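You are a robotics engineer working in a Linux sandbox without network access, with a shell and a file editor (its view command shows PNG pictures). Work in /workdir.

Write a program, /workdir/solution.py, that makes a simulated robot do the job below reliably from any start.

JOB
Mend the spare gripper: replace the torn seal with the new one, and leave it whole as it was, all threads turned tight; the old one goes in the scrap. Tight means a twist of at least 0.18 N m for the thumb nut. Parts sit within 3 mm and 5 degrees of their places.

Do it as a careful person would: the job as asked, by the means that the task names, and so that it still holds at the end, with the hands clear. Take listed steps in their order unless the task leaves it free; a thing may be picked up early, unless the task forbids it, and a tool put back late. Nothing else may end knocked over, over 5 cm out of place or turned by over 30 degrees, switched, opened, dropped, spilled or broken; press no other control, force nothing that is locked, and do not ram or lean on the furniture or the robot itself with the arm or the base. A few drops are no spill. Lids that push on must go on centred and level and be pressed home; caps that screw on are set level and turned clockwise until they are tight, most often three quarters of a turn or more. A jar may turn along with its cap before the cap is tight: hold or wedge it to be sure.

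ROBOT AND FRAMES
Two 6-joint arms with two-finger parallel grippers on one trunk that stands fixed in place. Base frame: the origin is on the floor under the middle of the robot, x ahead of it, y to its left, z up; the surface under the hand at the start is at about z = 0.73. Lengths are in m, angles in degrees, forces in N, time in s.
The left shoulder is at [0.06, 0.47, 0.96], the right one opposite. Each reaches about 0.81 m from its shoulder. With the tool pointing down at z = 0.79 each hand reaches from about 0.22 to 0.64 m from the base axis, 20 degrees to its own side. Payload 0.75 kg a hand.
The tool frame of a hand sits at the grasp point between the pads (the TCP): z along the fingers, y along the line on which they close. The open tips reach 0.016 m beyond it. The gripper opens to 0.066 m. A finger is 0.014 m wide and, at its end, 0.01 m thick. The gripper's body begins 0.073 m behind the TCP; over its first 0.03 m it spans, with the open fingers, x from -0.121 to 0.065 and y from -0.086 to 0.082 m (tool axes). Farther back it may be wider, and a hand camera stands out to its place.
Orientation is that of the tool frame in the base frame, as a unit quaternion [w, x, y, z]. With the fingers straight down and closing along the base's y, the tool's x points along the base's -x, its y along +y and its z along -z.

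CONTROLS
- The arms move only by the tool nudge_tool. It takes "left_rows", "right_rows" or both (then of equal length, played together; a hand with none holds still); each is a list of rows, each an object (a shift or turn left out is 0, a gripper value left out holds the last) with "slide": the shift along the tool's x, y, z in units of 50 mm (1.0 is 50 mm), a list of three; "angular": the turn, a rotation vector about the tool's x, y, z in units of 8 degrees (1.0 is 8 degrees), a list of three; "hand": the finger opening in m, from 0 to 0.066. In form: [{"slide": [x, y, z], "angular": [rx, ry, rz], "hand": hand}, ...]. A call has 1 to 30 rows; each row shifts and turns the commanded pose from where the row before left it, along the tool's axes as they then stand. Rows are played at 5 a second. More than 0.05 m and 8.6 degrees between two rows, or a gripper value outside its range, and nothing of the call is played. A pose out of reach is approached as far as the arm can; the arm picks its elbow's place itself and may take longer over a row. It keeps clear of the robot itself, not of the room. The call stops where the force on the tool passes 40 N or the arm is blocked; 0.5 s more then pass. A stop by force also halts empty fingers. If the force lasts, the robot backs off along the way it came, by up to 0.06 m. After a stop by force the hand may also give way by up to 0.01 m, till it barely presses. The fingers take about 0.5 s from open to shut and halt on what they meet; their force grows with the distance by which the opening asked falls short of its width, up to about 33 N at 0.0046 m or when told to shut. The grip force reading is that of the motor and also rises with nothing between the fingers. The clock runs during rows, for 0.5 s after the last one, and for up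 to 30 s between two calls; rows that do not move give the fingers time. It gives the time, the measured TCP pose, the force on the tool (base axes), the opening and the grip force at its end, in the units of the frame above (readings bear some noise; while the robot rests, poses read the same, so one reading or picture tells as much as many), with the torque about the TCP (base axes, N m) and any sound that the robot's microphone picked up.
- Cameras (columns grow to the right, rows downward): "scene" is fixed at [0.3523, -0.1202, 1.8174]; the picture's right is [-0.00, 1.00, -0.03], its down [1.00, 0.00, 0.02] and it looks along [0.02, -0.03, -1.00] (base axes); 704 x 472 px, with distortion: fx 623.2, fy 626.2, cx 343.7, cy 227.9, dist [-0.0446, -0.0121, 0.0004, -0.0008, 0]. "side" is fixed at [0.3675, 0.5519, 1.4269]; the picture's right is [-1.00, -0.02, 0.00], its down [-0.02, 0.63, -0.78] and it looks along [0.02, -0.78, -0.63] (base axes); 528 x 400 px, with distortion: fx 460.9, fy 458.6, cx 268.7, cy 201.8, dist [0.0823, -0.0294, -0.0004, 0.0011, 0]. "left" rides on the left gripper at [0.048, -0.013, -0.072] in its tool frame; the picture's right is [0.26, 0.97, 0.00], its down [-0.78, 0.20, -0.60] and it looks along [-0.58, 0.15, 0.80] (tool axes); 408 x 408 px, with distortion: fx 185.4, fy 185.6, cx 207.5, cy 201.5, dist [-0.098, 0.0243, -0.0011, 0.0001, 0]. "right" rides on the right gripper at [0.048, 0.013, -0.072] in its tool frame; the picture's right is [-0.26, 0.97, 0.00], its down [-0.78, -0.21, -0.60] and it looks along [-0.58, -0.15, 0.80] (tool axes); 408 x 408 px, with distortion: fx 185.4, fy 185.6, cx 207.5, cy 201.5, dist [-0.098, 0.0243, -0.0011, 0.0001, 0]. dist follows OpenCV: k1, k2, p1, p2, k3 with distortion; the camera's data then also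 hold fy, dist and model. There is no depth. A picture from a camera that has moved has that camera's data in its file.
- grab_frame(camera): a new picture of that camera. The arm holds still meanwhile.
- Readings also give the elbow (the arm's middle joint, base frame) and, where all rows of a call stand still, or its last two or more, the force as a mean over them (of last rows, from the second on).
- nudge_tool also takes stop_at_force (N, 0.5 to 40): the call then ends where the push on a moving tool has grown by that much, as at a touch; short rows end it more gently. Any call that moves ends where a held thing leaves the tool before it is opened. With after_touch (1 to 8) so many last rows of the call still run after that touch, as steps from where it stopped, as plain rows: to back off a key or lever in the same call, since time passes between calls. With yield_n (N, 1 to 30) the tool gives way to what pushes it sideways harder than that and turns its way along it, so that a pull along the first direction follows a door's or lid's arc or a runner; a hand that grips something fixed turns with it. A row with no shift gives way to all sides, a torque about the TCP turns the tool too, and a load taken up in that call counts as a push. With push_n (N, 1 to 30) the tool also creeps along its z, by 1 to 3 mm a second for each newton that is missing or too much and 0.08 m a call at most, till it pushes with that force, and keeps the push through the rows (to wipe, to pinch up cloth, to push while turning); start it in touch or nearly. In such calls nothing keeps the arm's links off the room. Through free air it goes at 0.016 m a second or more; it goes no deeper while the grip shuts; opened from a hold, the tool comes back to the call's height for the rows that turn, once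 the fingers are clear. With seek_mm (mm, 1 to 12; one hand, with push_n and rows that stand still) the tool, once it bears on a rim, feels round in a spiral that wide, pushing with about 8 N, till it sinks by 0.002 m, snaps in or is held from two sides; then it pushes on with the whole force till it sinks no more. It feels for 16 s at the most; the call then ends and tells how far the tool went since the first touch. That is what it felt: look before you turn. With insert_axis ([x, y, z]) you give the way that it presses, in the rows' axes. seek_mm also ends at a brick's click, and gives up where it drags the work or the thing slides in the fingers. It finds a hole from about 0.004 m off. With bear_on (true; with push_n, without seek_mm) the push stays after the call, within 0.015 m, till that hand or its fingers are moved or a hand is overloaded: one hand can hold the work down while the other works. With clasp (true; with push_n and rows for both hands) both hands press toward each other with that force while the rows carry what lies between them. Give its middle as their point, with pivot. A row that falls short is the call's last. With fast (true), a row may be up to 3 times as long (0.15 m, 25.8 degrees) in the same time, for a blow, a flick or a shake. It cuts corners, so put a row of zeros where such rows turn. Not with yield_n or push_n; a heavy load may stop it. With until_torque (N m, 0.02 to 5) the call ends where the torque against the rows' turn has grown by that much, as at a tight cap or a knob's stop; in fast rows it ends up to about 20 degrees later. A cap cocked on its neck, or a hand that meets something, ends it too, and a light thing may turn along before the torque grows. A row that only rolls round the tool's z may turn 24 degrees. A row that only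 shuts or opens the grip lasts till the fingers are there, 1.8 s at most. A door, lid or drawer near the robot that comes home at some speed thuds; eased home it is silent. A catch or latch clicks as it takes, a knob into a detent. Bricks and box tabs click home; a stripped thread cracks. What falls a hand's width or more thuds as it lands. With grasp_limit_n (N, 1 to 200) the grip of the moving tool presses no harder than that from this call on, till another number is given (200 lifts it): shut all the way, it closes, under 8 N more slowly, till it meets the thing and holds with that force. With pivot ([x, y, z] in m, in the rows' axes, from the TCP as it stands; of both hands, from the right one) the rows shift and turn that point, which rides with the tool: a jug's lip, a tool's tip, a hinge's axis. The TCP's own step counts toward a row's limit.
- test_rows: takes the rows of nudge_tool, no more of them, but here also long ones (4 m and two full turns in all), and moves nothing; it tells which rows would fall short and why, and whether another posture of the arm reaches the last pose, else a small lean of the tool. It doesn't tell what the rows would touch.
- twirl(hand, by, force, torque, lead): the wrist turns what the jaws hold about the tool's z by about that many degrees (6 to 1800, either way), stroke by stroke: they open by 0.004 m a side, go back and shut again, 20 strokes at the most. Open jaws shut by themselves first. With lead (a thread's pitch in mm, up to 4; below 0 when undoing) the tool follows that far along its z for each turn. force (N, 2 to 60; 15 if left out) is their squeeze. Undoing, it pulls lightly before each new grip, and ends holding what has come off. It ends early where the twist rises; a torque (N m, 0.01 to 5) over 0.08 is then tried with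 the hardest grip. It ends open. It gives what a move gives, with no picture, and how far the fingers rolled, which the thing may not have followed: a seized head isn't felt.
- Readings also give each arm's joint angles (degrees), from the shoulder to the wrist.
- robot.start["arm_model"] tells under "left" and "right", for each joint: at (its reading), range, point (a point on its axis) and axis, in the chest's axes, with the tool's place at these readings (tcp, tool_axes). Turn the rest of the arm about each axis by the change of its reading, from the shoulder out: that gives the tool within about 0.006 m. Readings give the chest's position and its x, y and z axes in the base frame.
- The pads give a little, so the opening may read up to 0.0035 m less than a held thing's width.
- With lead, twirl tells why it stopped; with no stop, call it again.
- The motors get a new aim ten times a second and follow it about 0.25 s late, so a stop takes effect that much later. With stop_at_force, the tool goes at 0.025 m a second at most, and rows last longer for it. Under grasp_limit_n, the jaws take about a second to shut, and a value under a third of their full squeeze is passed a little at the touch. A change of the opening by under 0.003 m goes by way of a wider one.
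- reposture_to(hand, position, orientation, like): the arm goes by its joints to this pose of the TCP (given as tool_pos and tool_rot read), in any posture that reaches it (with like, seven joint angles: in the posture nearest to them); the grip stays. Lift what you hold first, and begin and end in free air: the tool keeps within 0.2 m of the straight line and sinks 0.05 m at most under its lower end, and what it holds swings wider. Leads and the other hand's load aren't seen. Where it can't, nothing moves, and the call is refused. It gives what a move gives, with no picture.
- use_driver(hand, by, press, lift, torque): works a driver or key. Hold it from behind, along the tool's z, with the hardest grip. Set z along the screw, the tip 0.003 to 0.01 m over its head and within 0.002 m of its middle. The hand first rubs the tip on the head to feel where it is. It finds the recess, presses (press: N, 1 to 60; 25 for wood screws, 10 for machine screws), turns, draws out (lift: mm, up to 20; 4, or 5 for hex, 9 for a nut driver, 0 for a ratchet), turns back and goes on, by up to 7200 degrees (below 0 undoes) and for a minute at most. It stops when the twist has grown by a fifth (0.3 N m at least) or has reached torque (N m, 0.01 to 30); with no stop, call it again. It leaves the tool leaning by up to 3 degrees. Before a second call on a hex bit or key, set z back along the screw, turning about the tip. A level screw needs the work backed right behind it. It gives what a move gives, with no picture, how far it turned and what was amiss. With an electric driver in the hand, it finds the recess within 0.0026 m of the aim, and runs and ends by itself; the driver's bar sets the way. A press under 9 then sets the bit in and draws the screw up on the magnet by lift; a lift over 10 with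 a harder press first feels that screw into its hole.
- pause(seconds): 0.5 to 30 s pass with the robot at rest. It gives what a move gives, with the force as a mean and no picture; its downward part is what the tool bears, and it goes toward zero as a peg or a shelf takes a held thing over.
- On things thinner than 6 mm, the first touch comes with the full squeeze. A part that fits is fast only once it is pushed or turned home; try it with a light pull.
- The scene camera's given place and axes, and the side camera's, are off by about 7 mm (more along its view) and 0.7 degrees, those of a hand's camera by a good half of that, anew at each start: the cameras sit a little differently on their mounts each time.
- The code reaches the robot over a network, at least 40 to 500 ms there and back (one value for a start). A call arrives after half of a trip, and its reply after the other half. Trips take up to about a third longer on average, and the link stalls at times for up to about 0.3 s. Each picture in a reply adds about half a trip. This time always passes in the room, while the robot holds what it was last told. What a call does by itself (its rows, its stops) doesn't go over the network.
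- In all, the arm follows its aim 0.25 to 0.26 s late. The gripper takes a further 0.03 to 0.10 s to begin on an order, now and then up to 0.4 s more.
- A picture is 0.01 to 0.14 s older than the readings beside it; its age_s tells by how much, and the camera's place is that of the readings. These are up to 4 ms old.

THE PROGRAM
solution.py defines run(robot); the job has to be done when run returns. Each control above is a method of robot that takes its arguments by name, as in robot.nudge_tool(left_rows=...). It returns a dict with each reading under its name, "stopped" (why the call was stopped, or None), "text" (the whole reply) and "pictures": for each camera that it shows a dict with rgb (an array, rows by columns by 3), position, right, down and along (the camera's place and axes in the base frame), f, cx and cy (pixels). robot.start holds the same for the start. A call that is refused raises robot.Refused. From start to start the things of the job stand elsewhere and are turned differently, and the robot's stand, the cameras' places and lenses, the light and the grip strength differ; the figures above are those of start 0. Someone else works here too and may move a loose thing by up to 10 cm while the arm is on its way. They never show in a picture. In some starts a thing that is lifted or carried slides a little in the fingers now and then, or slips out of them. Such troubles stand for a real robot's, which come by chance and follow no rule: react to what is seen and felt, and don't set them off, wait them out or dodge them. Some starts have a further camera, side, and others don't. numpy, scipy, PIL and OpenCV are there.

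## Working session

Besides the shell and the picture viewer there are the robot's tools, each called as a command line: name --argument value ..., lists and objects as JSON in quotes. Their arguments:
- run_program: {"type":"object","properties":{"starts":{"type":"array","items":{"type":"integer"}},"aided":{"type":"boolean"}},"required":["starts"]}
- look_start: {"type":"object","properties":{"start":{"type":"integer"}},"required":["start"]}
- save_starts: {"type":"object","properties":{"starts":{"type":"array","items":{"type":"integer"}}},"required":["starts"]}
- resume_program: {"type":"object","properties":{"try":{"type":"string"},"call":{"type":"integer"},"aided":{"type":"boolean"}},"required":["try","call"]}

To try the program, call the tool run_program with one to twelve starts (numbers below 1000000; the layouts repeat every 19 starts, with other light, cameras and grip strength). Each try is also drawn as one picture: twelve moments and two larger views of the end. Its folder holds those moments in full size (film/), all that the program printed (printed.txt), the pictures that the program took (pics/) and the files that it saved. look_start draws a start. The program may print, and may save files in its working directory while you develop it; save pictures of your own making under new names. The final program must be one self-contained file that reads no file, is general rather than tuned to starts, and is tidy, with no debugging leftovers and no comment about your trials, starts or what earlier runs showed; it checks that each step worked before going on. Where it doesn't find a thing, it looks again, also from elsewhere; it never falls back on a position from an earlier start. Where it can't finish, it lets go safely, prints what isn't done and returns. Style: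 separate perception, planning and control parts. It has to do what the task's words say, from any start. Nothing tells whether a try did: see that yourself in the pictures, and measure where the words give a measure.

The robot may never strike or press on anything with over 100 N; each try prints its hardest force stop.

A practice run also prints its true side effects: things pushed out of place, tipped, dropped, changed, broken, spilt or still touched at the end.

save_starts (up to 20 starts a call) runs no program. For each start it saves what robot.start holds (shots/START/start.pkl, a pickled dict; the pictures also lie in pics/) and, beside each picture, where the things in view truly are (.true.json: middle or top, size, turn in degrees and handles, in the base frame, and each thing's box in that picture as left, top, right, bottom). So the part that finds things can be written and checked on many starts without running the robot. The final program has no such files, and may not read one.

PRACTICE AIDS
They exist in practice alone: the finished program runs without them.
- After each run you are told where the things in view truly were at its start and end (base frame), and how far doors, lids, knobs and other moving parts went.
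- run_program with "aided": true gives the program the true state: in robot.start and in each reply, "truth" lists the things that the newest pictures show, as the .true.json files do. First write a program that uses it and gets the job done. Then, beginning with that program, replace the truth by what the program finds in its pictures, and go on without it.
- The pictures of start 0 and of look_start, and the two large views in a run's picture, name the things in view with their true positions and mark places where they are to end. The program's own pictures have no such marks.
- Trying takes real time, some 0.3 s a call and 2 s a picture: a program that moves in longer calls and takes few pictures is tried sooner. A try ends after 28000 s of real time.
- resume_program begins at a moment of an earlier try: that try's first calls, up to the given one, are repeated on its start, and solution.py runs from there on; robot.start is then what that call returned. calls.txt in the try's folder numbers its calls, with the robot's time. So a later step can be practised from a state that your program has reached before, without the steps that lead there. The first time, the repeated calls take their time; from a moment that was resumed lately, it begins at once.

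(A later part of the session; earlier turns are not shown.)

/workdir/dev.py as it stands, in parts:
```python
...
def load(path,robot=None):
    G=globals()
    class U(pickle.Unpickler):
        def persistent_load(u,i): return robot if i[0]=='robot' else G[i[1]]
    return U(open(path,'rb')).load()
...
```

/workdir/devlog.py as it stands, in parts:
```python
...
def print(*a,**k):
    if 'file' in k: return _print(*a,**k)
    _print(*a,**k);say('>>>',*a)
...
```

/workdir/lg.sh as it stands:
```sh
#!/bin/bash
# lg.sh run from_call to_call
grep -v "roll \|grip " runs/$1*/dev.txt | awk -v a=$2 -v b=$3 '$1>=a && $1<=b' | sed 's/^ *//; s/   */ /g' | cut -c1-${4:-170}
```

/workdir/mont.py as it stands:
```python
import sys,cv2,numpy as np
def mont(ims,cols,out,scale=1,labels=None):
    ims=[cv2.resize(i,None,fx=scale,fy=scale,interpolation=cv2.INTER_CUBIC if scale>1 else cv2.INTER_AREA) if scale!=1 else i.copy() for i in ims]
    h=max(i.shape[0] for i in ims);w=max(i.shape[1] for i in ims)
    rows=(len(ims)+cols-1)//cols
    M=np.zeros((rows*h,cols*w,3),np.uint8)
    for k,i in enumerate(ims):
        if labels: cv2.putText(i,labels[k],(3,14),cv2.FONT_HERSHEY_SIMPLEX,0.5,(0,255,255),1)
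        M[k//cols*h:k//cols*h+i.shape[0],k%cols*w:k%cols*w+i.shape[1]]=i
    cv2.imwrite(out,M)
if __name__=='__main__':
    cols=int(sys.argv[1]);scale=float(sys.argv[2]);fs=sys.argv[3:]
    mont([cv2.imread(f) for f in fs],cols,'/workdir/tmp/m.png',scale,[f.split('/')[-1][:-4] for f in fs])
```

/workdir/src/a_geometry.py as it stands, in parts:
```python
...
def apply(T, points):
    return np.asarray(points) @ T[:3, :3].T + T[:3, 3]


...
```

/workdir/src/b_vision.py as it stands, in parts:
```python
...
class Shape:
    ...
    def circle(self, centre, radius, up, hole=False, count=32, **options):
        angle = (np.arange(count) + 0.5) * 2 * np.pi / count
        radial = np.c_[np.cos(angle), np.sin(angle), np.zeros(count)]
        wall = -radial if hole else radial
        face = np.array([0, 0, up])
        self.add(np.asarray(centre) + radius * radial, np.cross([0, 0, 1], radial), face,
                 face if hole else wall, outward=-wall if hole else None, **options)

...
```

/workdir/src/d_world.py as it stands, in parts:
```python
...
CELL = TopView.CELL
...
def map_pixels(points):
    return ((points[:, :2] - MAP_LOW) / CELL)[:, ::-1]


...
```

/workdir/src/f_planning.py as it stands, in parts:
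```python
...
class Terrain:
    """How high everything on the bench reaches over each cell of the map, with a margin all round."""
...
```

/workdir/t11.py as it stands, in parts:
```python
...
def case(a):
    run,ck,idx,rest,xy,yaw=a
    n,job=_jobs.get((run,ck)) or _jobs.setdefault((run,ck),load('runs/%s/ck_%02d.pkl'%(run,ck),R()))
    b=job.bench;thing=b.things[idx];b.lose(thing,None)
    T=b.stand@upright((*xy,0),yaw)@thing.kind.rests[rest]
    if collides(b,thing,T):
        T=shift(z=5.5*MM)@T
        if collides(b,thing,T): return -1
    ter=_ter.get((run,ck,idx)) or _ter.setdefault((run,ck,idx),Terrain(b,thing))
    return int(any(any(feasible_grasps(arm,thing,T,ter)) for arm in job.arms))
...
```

View /workdir/tmp/m.png

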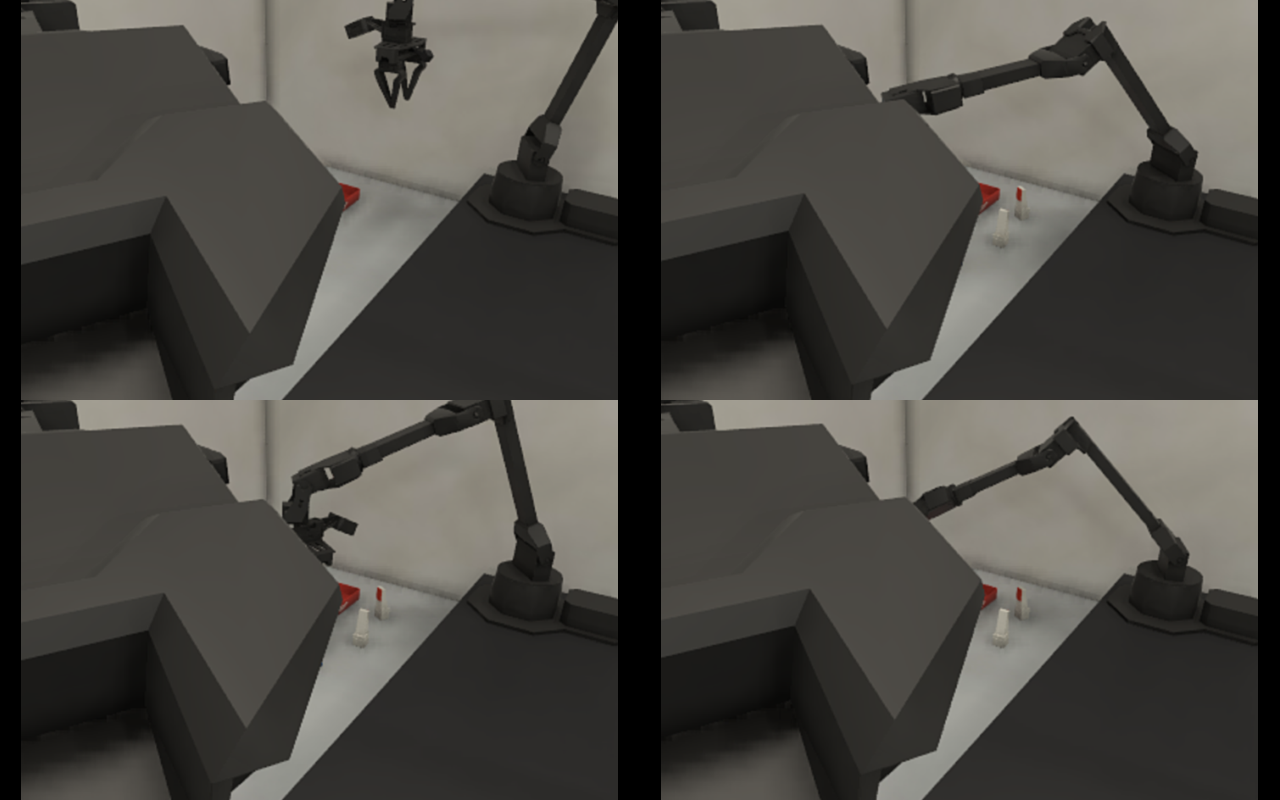

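View /workdir/tmp/s.png

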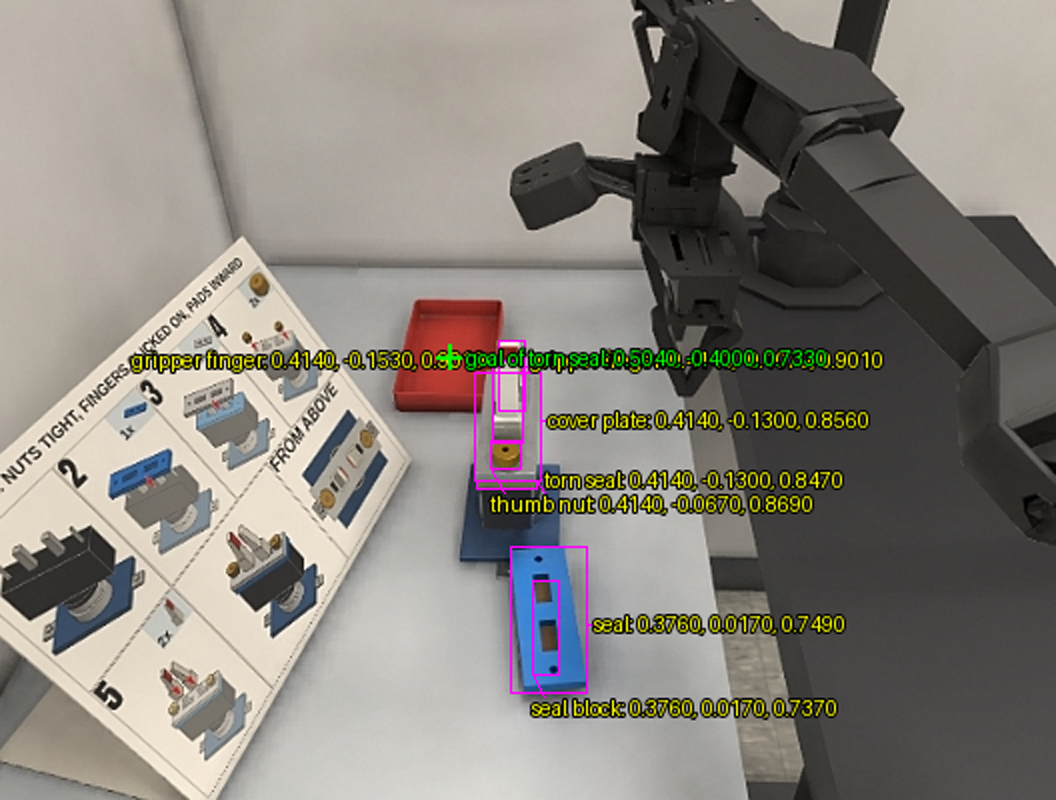

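```bash
cd /workdir; ./lg.sh 022_start17 183 226 165 | grep -v "went\|settle True"; ./lg.sh 022_start17 420 465 165| grep -v "went\|settle True"
```

```text
184 496 hold p24 True m0.78/n315 [-0.1 -0.2 -5.2 | 1.6 2.1 -0.2] true-bel [ 5.86 -0.66 2.37] tilt 2
184 496 stand p24 right False innov [0.0 0.0 0.0 | 0.0 0.0 0.0] 0.0s
186 502 sink 7.5 tool (405.6 -127.8 166.9 yaw 89 lean 2) part (406.2 -131.3 144.3 yaw -1 tilt 0) F [-0.2 -1.2 -1.7] w 53.7
187 508 stir 2.7 tool (406.2 -127.7 163.9 yaw 89 lean 2) part (406.7 -131.3 141.3 yaw -1 tilt 1) F [ 2.9 2.9 -1.5] w 53.7
190 513 sink 8.5 tool (406.6 -126.8 161.0 yaw 89 lean 2) part (407.0 -130.4 138.4 yaw -1 tilt 1) F [ 3. 2.4 -0.9] w 53.7
191 519 stir 3.1 tool (406.6 -127.2 158.9 yaw 89 lean 2) part (407.0 -130.9 136.3 yaw -1 tilt 1) F [ 0. -1.2 -3.8] w 53.7
192 522 let go (407.8 -130.9 110.6 yaw -1 tilt 0) F [-2.1 -1.4 1.8]
195 526 stand p25 right True m0.91/n435 innov [-0.7 -0.3 0.1 | -0.0 0.2 0.1] 0.2s
195 526 locate p25 new seal (406.5 -130.2 109.7 yaw -1 tilt 4) m0.87/n311 [-0.4 0.0 0.5 | -0.5 3.7 -0.1] true-bel [ 7.16 -0.81 2.28] tilt 0
195 526 plan right final cost -0.07 from (406.5 -130.2 109.7 yaw -1 tilt 4) tool (407.0 -130.2 116.7 yaw 89 lean 4) to (406.9 -130.3 109.2 yaw -1 tilt 0) tool (406.9
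197 530 locate p26 new seal (406.8 -130.0 110.4 yaw -1 tilt 5) m0.80/n326 [0.2 0.2 0.7 | 0.1 1.4 0.0] true-bel [ 6.77 -1.01 1.57] tilt 0
202 541 hold p27 True m0.80/n315 [0.5 -1.3 -0.8 | -0.1 -3.7 -0.2] true-bel [6.12 0.42 2.81] tilt 5
202 541 stand p27 right False innov [0.0 0.0 0.0 | 0.0 0.0 0.0] 0.0s
204 546 sink 7.7 tool (407.2 -127.3 151.1 yaw 90 lean 4) part (407.1 -129.9 142.3 yaw -0 tilt 0) F [ 0.2 -1.4 -1.2] w 53.7
205 549 sink 6.6 tool (407.5 -127.7 145.2 yaw 90 lean 5) part (407.3 -130.4 136.3 yaw -1 tilt 1) F [-4. -3.9 -1.9] w 53.7
206 552 let go (407.3 -130.2 108.6 yaw -1 tilt 0) F [-4.8 -3.2 4.2]
209 556 stand p28 right True m0.84/n423 innov [-0.5 -0.6 0.4 | -0.5 0.1 0.1] 0.2s
209 556 locate p28 new seal (406.5 -129.4 110.0 yaw -1 tilt 3) m0.85/n321 [-0.3 0.8 1.1 | -0.5 2.9 -0.1] true-bel [7.28 0.38 1.97] tilt 0
209 556 plan right final cost -0.07 from (406.5 -129.4 110.0 yaw -1 tilt 3) tool (406.8 -129.4 117.0 yaw 89 lean 3) to (406.8 -130.3 109.0 yaw -1 tilt 0) tool (406.8
211 560 locate p29 new seal (406.4 -129.4 110.0 yaw -1 tilt 4) m0.88/n309 [-0.1 0.0 -0.1 | -0.0 0.6 0.1] true-bel [7.31 0.34 2.03] tilt 0
217 573 hold p30 True m0.79/n315 [0.3 -1.1 -0.3 | 0.0 -1.7 -0.1] true-bel [7.08 1.36 2.45] tilt 3
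217 573 stand p30 right False innov [0.0 0.0 0.0 | 0.0 0.0 0.0] 0.0s
220 580 sink 8.5 tool (406.1 -128.3 148.5 yaw 89 lean 2) part (406.2 -129.9 141.9 yaw -1 tilt 0) F [ 2.5 2.3 -0.5] w 53.5
222 584 sink 7.0 tool (406.9 -128.3 145.1 yaw 89 lean 2) part (407.0 -130.0 138.5 yaw -1 tilt 0) F [-2.7 -2.6 -0.7] w 53.5
223 590 stir 4.0 tool (407.8 -128.5 139.8 yaw 89 lean 2) part (407.9 -130.3 133.3 yaw -1 tilt 1) F [-0.6 -1.4 -2.5] w 53.5
224 593 let go (408.4 -130.5 109.3 yaw -1 tilt 0) F [-2.5 -4.4 3.1]
423 1133 hold p49 True m0.81/n161 [0.3 0.7 2.0 | 1.0 -0.3 0.4] true-bel [7. 2.09 2.88] tilt 1
423 1133 stand p49 right True m0.83/n373 innov [0.0 1.1 -0.4 | -0.0 -0.2 -0.1] 0.2s
427 1142 sink 7.6 tool (406.4 -151.8 192.1 yaw -91 lean 1) part (406.3 -155.4 144.2 yaw 180 tilt 1) F [1.2 1. 0.3] w 19.4
428 1148 stir 2.6 tool (407.5 -152.0 188.1 yaw -91 lean 0) part (407.0 -155.7 140.3 yaw 179 tilt 1) F [-0.2 -0.6 -1.4] w 19.4
429 1151 ! None snap
429 1151 let go (407.4 -155.8 129.2 yaw 179 tilt 0) F [-5. -3.5 5.1]
432 1156 stand p50 right True m0.82/n599 innov [0.1 -0.0 -0.6 | -0.1 -0.0 0.0] 0.2s
432 1156 locate p50 finger (403.9 -157.7 123.4 yaw 177 tilt 0) m0.82/n126 [2.8 3.3 -6.4 | 0.0 0.0 -1.9] true-bel [10.01 3.24 8.31] tilt 0
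432 1156 plan right final cost 0.00 from (403.9 -157.7 123.4 yaw 177 tilt 0) tool (404.1 -154.7 173.4 yaw -93 lean 0) to (406.7 -154.4 129.8 yaw 179 tilt 0) tool (40
434 1159 locate p51 finger (406.2 -155.5 128.1 yaw 178 tilt 0) m0.79/n149 [-2.2 -2.2 4.7 | 0.0 0.0 1.0] true-bel [7.73 1.09 3.66] tilt 0
437 1166 ! None pop
439 1170 hold p52 True m0.82/n157 [-0.2 2.1 -0.0 | 0.8 0.2 -0.6] true-bel [6.46 0.63 2.84] tilt 0
439 1170 stand p52 right True m0.84/n385 innov [-0.3 0.3 0.3 | -0.0 -0.1 -0.1] 0.2s
442 1177 sink 6.6 tool (407.6 -150.4 194.4 yaw -90 lean 1) part (407.4 -155.6 143.8 yaw 179 tilt 0) F [-3.8 -4.4 -1.9] w 19.4
443 1179 ! None snap
443 1179 let go (407.8 -155.3 129.6 yaw 179 tilt 0) F [ 0.3 -0.4 9.3]
446 1184 stand p53 right True m0.83/n609 innov [-0.1 0.0 -0.3 | -0.0 -0.0 0.0] 0.2s
446 1184 locate p53 finger (404.1 -157.7 124.1 yaw 178 tilt 0) m0.78/n125 [2.6 3.3 -5.8 | 0.0 0.0 -1.2] true-bel [9.87 3.27 7.63] tilt 0
446 1184 plan right final cost 0.00 from (404.1 -157.7 124.1 yaw 178 tilt 0) tool (404.2 -154.7 174.1 yaw -92 lean 0) to (406.7 -154.5 129.9 yaw 179 tilt 0) tool (40
448 1188 locate p54 finger (405.9 -156.2 127.5 yaw 178 tilt 0) m0.78/n135 [-1.8 -1.6 3.3 | 0.0 0.0 -0.3] true-bel [8. 1.72 4.28] tilt 0
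453 1200 ! None pop
454 1200 hold p55 True m0.73/n160 [0.2 1.4 -3.5 | 0.7 -0.2 -0.7] true-bel [7.1 0.98 2.24] tilt 0
454 1200 stand p55 right True m0.85/n353 innov [-0.3 0.2 0.1 | 0.1 -0.1 -0.1] 0.2s
458 1208 settle False 3 miss [-0.6 -1.5 0.4 | -0.5 0.2 -0.1]
459 1210 sink 7.8 tool (406.2 -151.4 198.7 yaw -90 lean 0) part (405.8 -156.2 145.0 yaw 179 tilt 1) F [0.5 1.6 0.3] w 19.2
460 1216 stir 3.3 tool (406.9 -151.3 196.1 yaw -90 lean 0) part (406.4 -156.3 142.3 yaw 179 tilt 1) F [ 2.5 1.7 -0.7] w 19.2
461 1219 ! None snap
461 1219 let go (407.1 -155.2 130.1 yaw 179 tilt 0) F [-1.3 -0.2 4.9]
464 1224 stand p56 right True m0.82/n570 innov [-0.1 -0.0 -0.2 | -0.1 0.0 0.0] 0.2s
464 1224 locate p56 finger (405.6 -156.1 128.1 yaw 178 tilt 0) m0.73/n127 [1.1 1.7 -1.8 | 0.0 0.0 -1.3] true-bel [8.33 1.64 3.6 ] tilt 0
465 1229 END 56 pictures
```

```bash
cd /workdir; ./lg.sh 022_start5 340 404 175 | grep -v "went\|settle True\|stir"; cat > t12.py <<'E'
from dev import *
class R: Refused=Exception
ims=[]
for a in sys.argv[1:]:
    run,ck=a.split(':')
    n,job=load('runs/%s/ck_%02d.pkl'%(run,int(ck)),R());b=job.bench;ter=Terrain(b)
    im=cv2.applyColorMap(np.uint8(np.clip(ter.height/0.2,0,1)**.5*255),cv2.COLORMAP_JET);im[(ter.height==0)&b.bare]=(200,200,200);im[(ter.height==0)&~b.bare]=(120,120,120)
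    for t in b.things:
        if t.spot is not None: cv2.polylines(im,[cv2.convexHull(np.int32(map_pixels(apply(t.spot,t.kind.hull))))],1,(0,0,0))
    for arm in job.arms:
        c=np.int32(map_pixels(arm.linkage.shoulder[None])[0])
        for r in (.48,.56,.6): cv2.circle(im,tuple(map(int,c)),int(r/CELL),(255,255,255))
    im=im[:,:560].copy();cv2.putText(im,a,(5,20),0,.6,(0,0,0),2);ims.append(im)
while len(ims)%2: ims.append(ims[0]*0)
cv2.imwrite('tmp/m.png',np.vstack([np.hstack(ims[i:i+2]) for i in range(0,len(ims),2)]))
E
python3 t12.py 022_start9:4 022_start1:5 022_start3:5 022_start17:5 022_start11:5 022_start13:5
```

```text
340 848 ! stopped in row 5 (right hand): the torque grew by the amount asked; the commanded pose is now the measured one None
350 857 stand p40 right True m0.87/n349 innov [-1.2 0.0 0.4 | -0.1 0.2 0.1] 0.2s
350 857 locate p40 thumb nut (412.9 -185.0 128.6 yaw 0 tilt 0) m0.83/n42 [-1.1 0.3 -0.9 | 0.0 0.0 -1.0] true-bel [ 1.13 -8.04 2.43] tilt 0
350 857 CHECKPOINT 10
350 857 BRING finger seat
350 857 plan right final cost 0.03 from (361.5 -326.2 -1.6 yaw -30 tilt 0) tool (360.0 -328.8 48.4 yaw 60 lean 0) to (412.4 -98.2 130.4 yaw 1 tilt 0) tool (412.5 -101.2 180.4 
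352 862 locate p41 finger (363.3 -326.6 -1.5 yaw -30 tilt 0) m0.84/n135 [1.8 0.5 -0.8 | 0.0 0.0 0.4] true-bel [-1.57 -6.13 1.25] tilt 0
357 873 hold p42 True m0.80/n146 [0.5 0.2 1.5 | 0.7 -0.4 -0.9] true-bel [ 2.36 -7.28 1.08] tilt 0
357 873 stand p42 right True m0.91/n303 innov [-1.3 0.4 0.2 | 0.0 -0.0 -0.0] 0.2s
359 878 sink 7.2 tool (413.3 -100.1 196.1 yaw 92 lean 1) part (413.2 -97.2 146.8 yaw 1 tilt 0) F [-0.7 -1.2 1.6] w 19.0
363 892 hold p43 True m0.87/n146 [-0.1 -0.2 0.0 | -0.1 0.1 -0.2] true-bel [ 3.75 -8.32 1.18] tilt 1
363 892 stand p43 right True m0.92/n297 innov [-0.4 0.1 -0.3 | -0.1 -0.0 0.1] 0.1s
365 897 sink 8.9 tool (413.0 -100.5 196.0 yaw 92 lean 1) part (412.9 -97.6 146.7 yaw 1 tilt 0) F [-1.6 0.2 2.3] w 19.0
369 911 hold p44 True m0.85/n146 [-0.1 -0.1 -0.1 | -0.1 0.1 -0.1] true-bel [ 4.02 -7.36 1.89] tilt 1
369 911 stand p44 right True m0.92/n293 innov [-0.4 0.1 -0.2 | -0.1 -0.0 0.0] 0.2s
374 920 sink 6.7 tool (413.0 -99.7 195.6 yaw 92 lean 0) part (413.3 -96.8 146.1 yaw 1 tilt 0) F [3.2 4. 2.7] w 19.0
376 931 >>> trying again: the finger does not go on
379 939 let go (341.7 -328.1 -0.5 yaw -30 tilt 0) F [-3.7 -1.6 7.4]
382 943 locate p45 finger (342.6 -327.9 -1.3 yaw -29 tilt 0) m0.82/n135 [0.7 0.6 -0.8 | -0.3 0.3 1.1] true-bel [-0.88 -4.79 1.03] tilt 0
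382 943 plan right final cost 0.01 from (342.6 -327.9 -1.6 yaw -29 tilt 0) tool (341.1 -330.6 48.4 yaw 61 lean 0) to (412.6 -98.0 130.4 yaw 1 tilt 0) tool (412.6 -101.0 180.4 
384 946 locate p46 finger (342.8 -327.8 -1.9 yaw -28 tilt 0) m0.83/n143 [0.1 0.2 -0.6 | 0.0 0.0 0.2] true-bel [-1.12 -4.91 1.67] tilt 0
389 957 hold p47 True m0.85/n163 [0.5 -0.3 1.4 | 0.5 -0.4 -1.3] true-bel [ 3.85 -7.67 1.8 ] tilt 0
389 957 stand p47 right True m0.93/n294 innov [-0.0 -0.0 -0.3 | -0.0 -0.0 0.0] 0.2s
393 964 settle False 3 miss [0.6 1.0 1.4 | 0.2 -0.3 0.3]
394 966 sink 8.9 tool (413.9 -98.0 194.2 yaw 93 lean 1) part (414.1 -96.6 146.2 yaw 1 tilt 0) F [0.3 0.6 2.4] w 18.9
398 980 hold p48 True m0.83/n153 [-0.1 -0.0 0.0 | 0.0 0.1 -0.1] true-bel [ 4.05 -8.04 2.22] tilt 1
398 980 stand p48 right True m0.92/n288 innov [-0.4 0.1 -0.3 | -0.0 -0.0 0.0] 0.2s
402 987 settle False 3 miss [-0.3 -0.6 1.2 | -0.1 0.1 0.2]
403 989 sink 8.7 tool (411.3 -99.4 192.2 yaw 93 lean 1) part (411.1 -98.3 144.3 yaw 1 tilt 1) F [-1.9 -2.1 -1.3] w 18.9
404 991 ! None snap
404 991 let go (410.9 -97.8 130.3 yaw 1 tilt 0) F [-0.8 0. 7.6]
```

View /workdir/tmp/m.png

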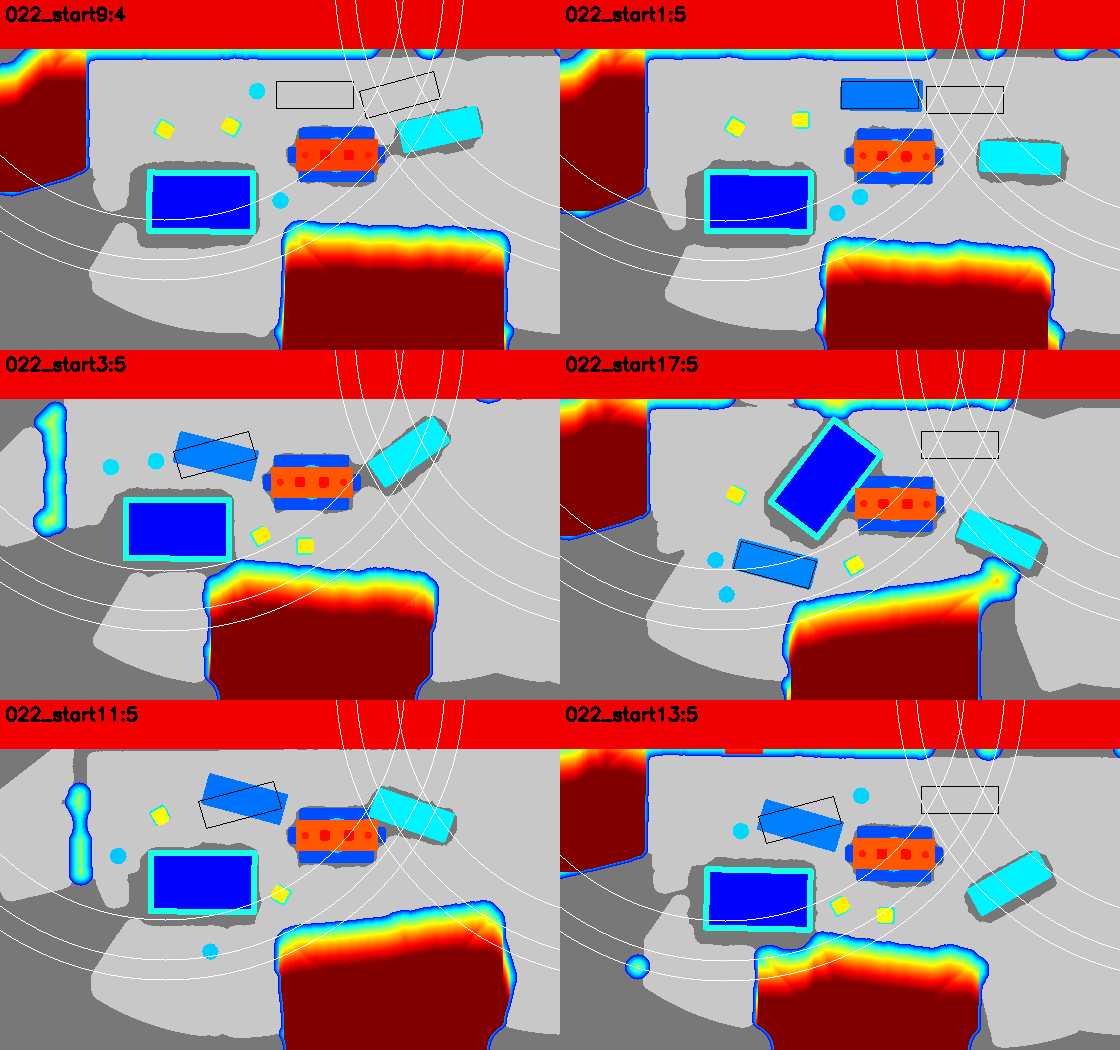

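```bash
cd /workdir; ls runs | tr '\n' ' '; echo; head -c 600 runs/022_start1/calls.txt; echo; grep -l "left the tool" runs/*/dev.txt runs/*/printed.txt runs/*/calls.txt 2>/dev/null | tr '\n' ' '; cat > t13.py <<'E'
import pickle,glob,os,numpy as np
class U(pickle.Unpickler):
    def persistent_load(u,i): return type('X',(),{})
    def find_class(u,m,n):
        try: return super().find_class(m,n)
        except Exception: return type(n,(),{})
for d in sorted(glob.glob('runs/*')):
    if not os.path.exists(d+'/log.pkl'): continue
    try: log=U(open(d+'/log.pkl','rb')).load()
    except Exception as e: print(d,'?',e);continue
    out=[];tot=0;n=0
    for side in('right','left'):
        t0=None
        for name,kw,r in log:
            if side+'_gripper_width' not in r or name=='start': continue
            w=r[side+'_gripper_width'];f=r[side+'_finger_force'];p=np.array(r[side+'_tool_pos'])
            hold=f>15 and w>.006
            if hold and t0 is None: t0=r['time'];p0=p;w0=w;lift=None;tl=t0
            if t0 is not None:
                if lift is None and np.linalg.norm(p-p0)>.012: lift=tl
                if 'left the tool' in (r.get('stopped') or '') or (w<.006 and lift):
                    out.append('LOST w%.0f after %.1fs (prev call %.1f) moved %s'%(w0*1e3,r['time']-(lift or tl),tl-(lift or tl),np.round((p-p0)*1e3)));hold=False
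                if not hold:
                    if lift: tot+=r['time']-lift;n+=1
                    t0=None
                tl=r['time']
    if n: print(d,n,'carries %.0fs'%tot,*out)
E
python3 t13.py
```

```text
002_start7 003_start0 003_start7 004_start0 005_start0 006_start0 007_start0 008_start0 009_start0 010_start0 011_start0 012_start0 013_start0 014_start7 015_start0 015_start1 015_start10 015_start11 015_start12 015_start15 015_start17 015_start18 015_start2 015_start3 015_start5 015_start8 016_start7 017_start7 018_start7 019_start7 020_start7 021_start0 021_start10 021_start12 021_start8 022_start0 022_start1 022_start11 022_start13 022_start14 022_start17 022_start2 022_start3 022_start4 022_start5 022_start6 022_start9 
1 2.9 s nudge_tool
2 3.2 s grab_frame
3 7.5 s nudge_tool
4 7.8 s grab_frame
5 11.3 s nudge_tool
6 11.7 s grab_frame
7 21.8 s nudge_tool
8 22.2 s grab_frame
9 29.8 s nudge_tool
10 30.8 s nudge_tool
11 31.2 s grab_frame
12 36.5 s nudge_tool
13 41.0 s nudge_tool
14 41.3 s grab_frame
15 48.2 s nudge_tool
16 48.6 s grab_frame
17 61.7 s nudge_tool
18 66.4 s nudge_tool
19 66.8 s grab_frame
20 69.8 s nudge_tool
21 71.4 s nudge_tool
22 74.5 s nudge_tool
23 76.0 s nudge_tool
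24 82.2 s nudge_tool
25 84.9 s nudge_tool
26 86.1 s nudge_tool
27 89.6 s nudge_tool
28 89.9 s grab_frame
29 97.9 s nudge_tool
30 9
runs/021_start12/dev.txt runs/021_start8/dev.txt runs/022_start1/dev.txt runs/010_start0/printed.txt Traceback (most recent call last):
  File "/workdir/t13.py", line 14, in <module>
    for name,kw,r in log:
        ^^^^^^^^^
ValueError: too many values to unpack (expected 3)
```

```bash
cd /workdir; sed -i 's/for name,kw,r in log:/for name,kw,r in [e for e in log if len(e)==3 and isinstance(e[2],dict)]:/' t13.py; python3 t13.py 2>&1 | cut -c1-260
```

```text
runs/005_start0 3 carries 78s
runs/006_start0 2 carries 30s
runs/008_start0 4 carries 75s
runs/009_start0 2 carries 9s LOST w54 after 2.2s (prev call 0.0) moved [-1. -0. 27.] LOST w56 after 6.6s (prev call 4.6) moved [ 28. 120. 217.]
runs/010_start0 5 carries 109s LOST w55 after 16.5s (prev call 12.4) moved [-5. -2. 13.]
runs/011_start0 1 carries 2s LOST w25 after 1.6s (prev call 0.0) moved [ 1. -9. 15.]
runs/012_start0 2 carries 83s
runs/013_start0 12 carries 186s
runs/014_start7 ? Ran out of input
runs/016_start7 15 carries 152s
runs/017_start7 6 carries 63s
runs/019_start7 8 carries 126s
runs/021_start0 10 carries 146s
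runs/021_start10 12 carries 197s
runs/021_start12 9 carries 129s LOST w25 after 9.3s (prev call 6.8) moved [ -91.   58. -119.]
runs/021_start8 15 carries 223s LOST w24 after 3.8s (prev call 0.9) moved [  0. -10.  36.]
runs/022_start0 14 carries 214s
runs/022_start1 14 carries 217s LOST w25 after 7.4s (prev call 0.0) moved [  94. -153.  -54.]
runs/022_start11 12 carries 221s
runs/022_start13 13 carries 188s
runs/022_start14 12 carries 232s
runs/022_start17 17 carries 305s
runs/022_start2 12 carries 204s
runs/022_start3 12 carries 224s
runs/022_start4 13 carries 283s
runs/022_start5 14 carries 308s
runs/022_start6 13 carries 186s
runs/022_start9 7 carries 90s
```

```bash
cd /workdir; for d in runs/021_start* runs/022_start*; do echo -n "$d: "; awk '/BRING/{n=$4} / hold p/{s=$0; sub(/^[^\[]*\[/,"",s); split(s,a," "); printf "%s:%s ", substr(n,1,2), a[3]}' $d/dev.txt; echo; done; ./lg.sh 021_start12 36 42 200;  ./lg.sh 022_start1 36 40 200; for d in runs/022_start*; do echo -n "$d: "; awk '/let go/{s=$0; sub(/.*F \[ */,"",s); sub(/\]/,"",s); split(s,a," "); printf "%s ", a[3]}' $d/dev.txt; echo; done
```

```text
runs/021_start0: to:-3.8 ne:0.0 ne:-0.2 co:0.2 th:-0.6 
runs/021_start10: to:0.4 ne:0.1 co:-4.8 th:0.1 th:1.4 fi:0.7 fi:3.9 
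runs/021_start12: to:0.4 ne:0.6 co:-5.0 
runs/021_start8: to:0.7 ne:-4.0 co:0.2 th:2.6 th:0.1 fi:3.1 fi:1.5 fi:-0.3 
runs/022_start0: to:0.3 ne:0.3 co:-4.0 th:-1.2 th:3.6 fi:1.4 fi:0.6 
runs/022_start1: to:0.5 ne:0.6 co:0.7 th:0.5 th:-0.9 fi:3.6 fi:1.5 
runs/022_start11: to:0.0 ne:-0.2 co:0.6 th:0.4 th:0.3 th:0.0 fi:1.6 fi:3.7 
runs/022_start13: to:0.2 ne:0.1 co:0.2 th:-0.4 th:-1.1 fi:2.0 fi:0.4 
runs/022_start14: to:0.7 ne:0.8 co:0.7 th:-4.1 th:0.0 th:-2.1 fi:-0.1 fi:1.7 
runs/022_start17: to:0.9 ne:-5.2 ne:-0.8 ne:-0.3 co:0.5 th:3.2 th:1.6 fi:2.8 fi:2.0 fi:-0.0 fi:-3.5 
runs/022_start2: to:0.5 ne:0.2 co:0.5 th:-1.3 th:-1.0 fi:-2.5 fi:1.5 fi:0.0 
runs/022_start3: to:1.0 ne:2.3 co:1.0 th:-0.1 th:1.2 fi:1.4 fi:1.5 fi:-0.1 
runs/022_start4: to:0.0 ne:0.1 co:-0.2 th:-0.8 th:0.1 th:-0.6 th:-0.3 th:-0.1 fi:0.6 fi:0.7 
runs/022_start5: to:0.2 ne:0.9 co:1.0 th:0.2 th:-0.8 th:-0.1 fi:1.5 fi:0.0 fi:-0.1 fi:1.4 fi:0.0 fi:-0.2 
runs/022_start6: to:-0.3 ne:0.1 co:-0.0 th:-1.7 th:-2.0 fi:0.8 fi:0.9 
runs/022_start9: to:0.2 ne:0.8 
36 110 let go (491.5 -160.7 -0.8 yaw 180 tilt 0) F [-4.5 -2.7 4.4]
39 114 locate p11 finger (490.9 -161.3 -1.4 yaw 180 tilt 0) m0.82/n144 [0.6 0.7 -0.6 | 0.0 -0.2 -0.1] true-bel [3.11 1.87 1.17] tilt 0
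39 114 CHECKPOINT 02
39 114 BRING thumb nut table
39 114 plan right cost 0.30 from (361.3 -68.1 129.1 yaw -0 tilt 0) tool (361.3 -68.1 148.2 yaw -60 lean 0) to (270.0 -10.0 -1.9 yaw 90 tilt 0) tool (270.0 -10.0 17.2 yaw -0 lean 0) 3.3s
40 122 went right (360.6 -67.7 192.6 yaw -60 lean 0) miss [-0.65 0.37 1.5 ] F [-2.2 -3.2 -1.9]
41 122 stand p12 right True m0.85/n483 innov [-0.1 0.7 0.5 | 0.3 0.1 0.1] 0.2s
41 122 locate p12 thumb nut (360.6 -69.2 129.4 yaw 0 tilt 0) m0.91/n44 [0.4 -0.7 -0.3 | 0.0 0.0 0.4] true-bel [3.35 2.21 1.62] tilt 0
runs/022_start0: 6.6 8.3 10.7 -1.1 8.6 3. 6.4 -0.5 -2.2 2.4 5.6 6.7 -0.9 -4. 6.6 
runs/022_start1: 12.3 13.9 1.9 5.2 2.7 8.2 8.4 5.2 5.5 4.2 -3.3 4.9 9.7 
runs/022_start11: 2.8 6.9 -0.1 3. 17.5 6. 10.3 6.5 2. -3.2 5.3 11.5 
runs/022_start13: 0.4 1.6 10.9 15.3 15.5 3.8 3.9 8.3 4.1 0.1 -2.2 8.3 4.8 
runs/022_start14: -0.2 13.3 4.2 2.6 17.5 0. 8.1 5.5 -0.2 3.5 7. 9.6 
runs/022_start17: 15.4 6.1 10.5 1.6 4.7 6.9 12.7 1.8 4.2 3.1 6.9 -0.1 -2.8 6.5 5.1 9.3 4.9 
runs/022_start2: 22.2 12.2 1.4 9.9 -0.4 5.3 6.9 9.2 -5.7 -2.5 2.2 9.8 
runs/022_start3: 7.3 0.8 11.7 24.4 29.4 7.6 8.4 6.9 -2.1 5. 6. 11. 
runs/022_start4: 12.1 9.2 9.1 9. -0.8 3.4 2.2 6.2 7.3 5.3 2. 2.2 9.9 
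runs/022_start5: 7.9 14.4 -1.4 10.3 1.7 4.1 -0.9 -0.4 6.2 -0.6 0.5 7.4 7.6 8.6 
runs/022_start6: 0.7 0.7 7.6 21.2 8.7 1.5 2.9 6.1 7.8 -1.7 -4.2 0.7 9. 
runs/022_start9: 12. 10.8 13.7 5.1 0.3 3.5 10.3 
```

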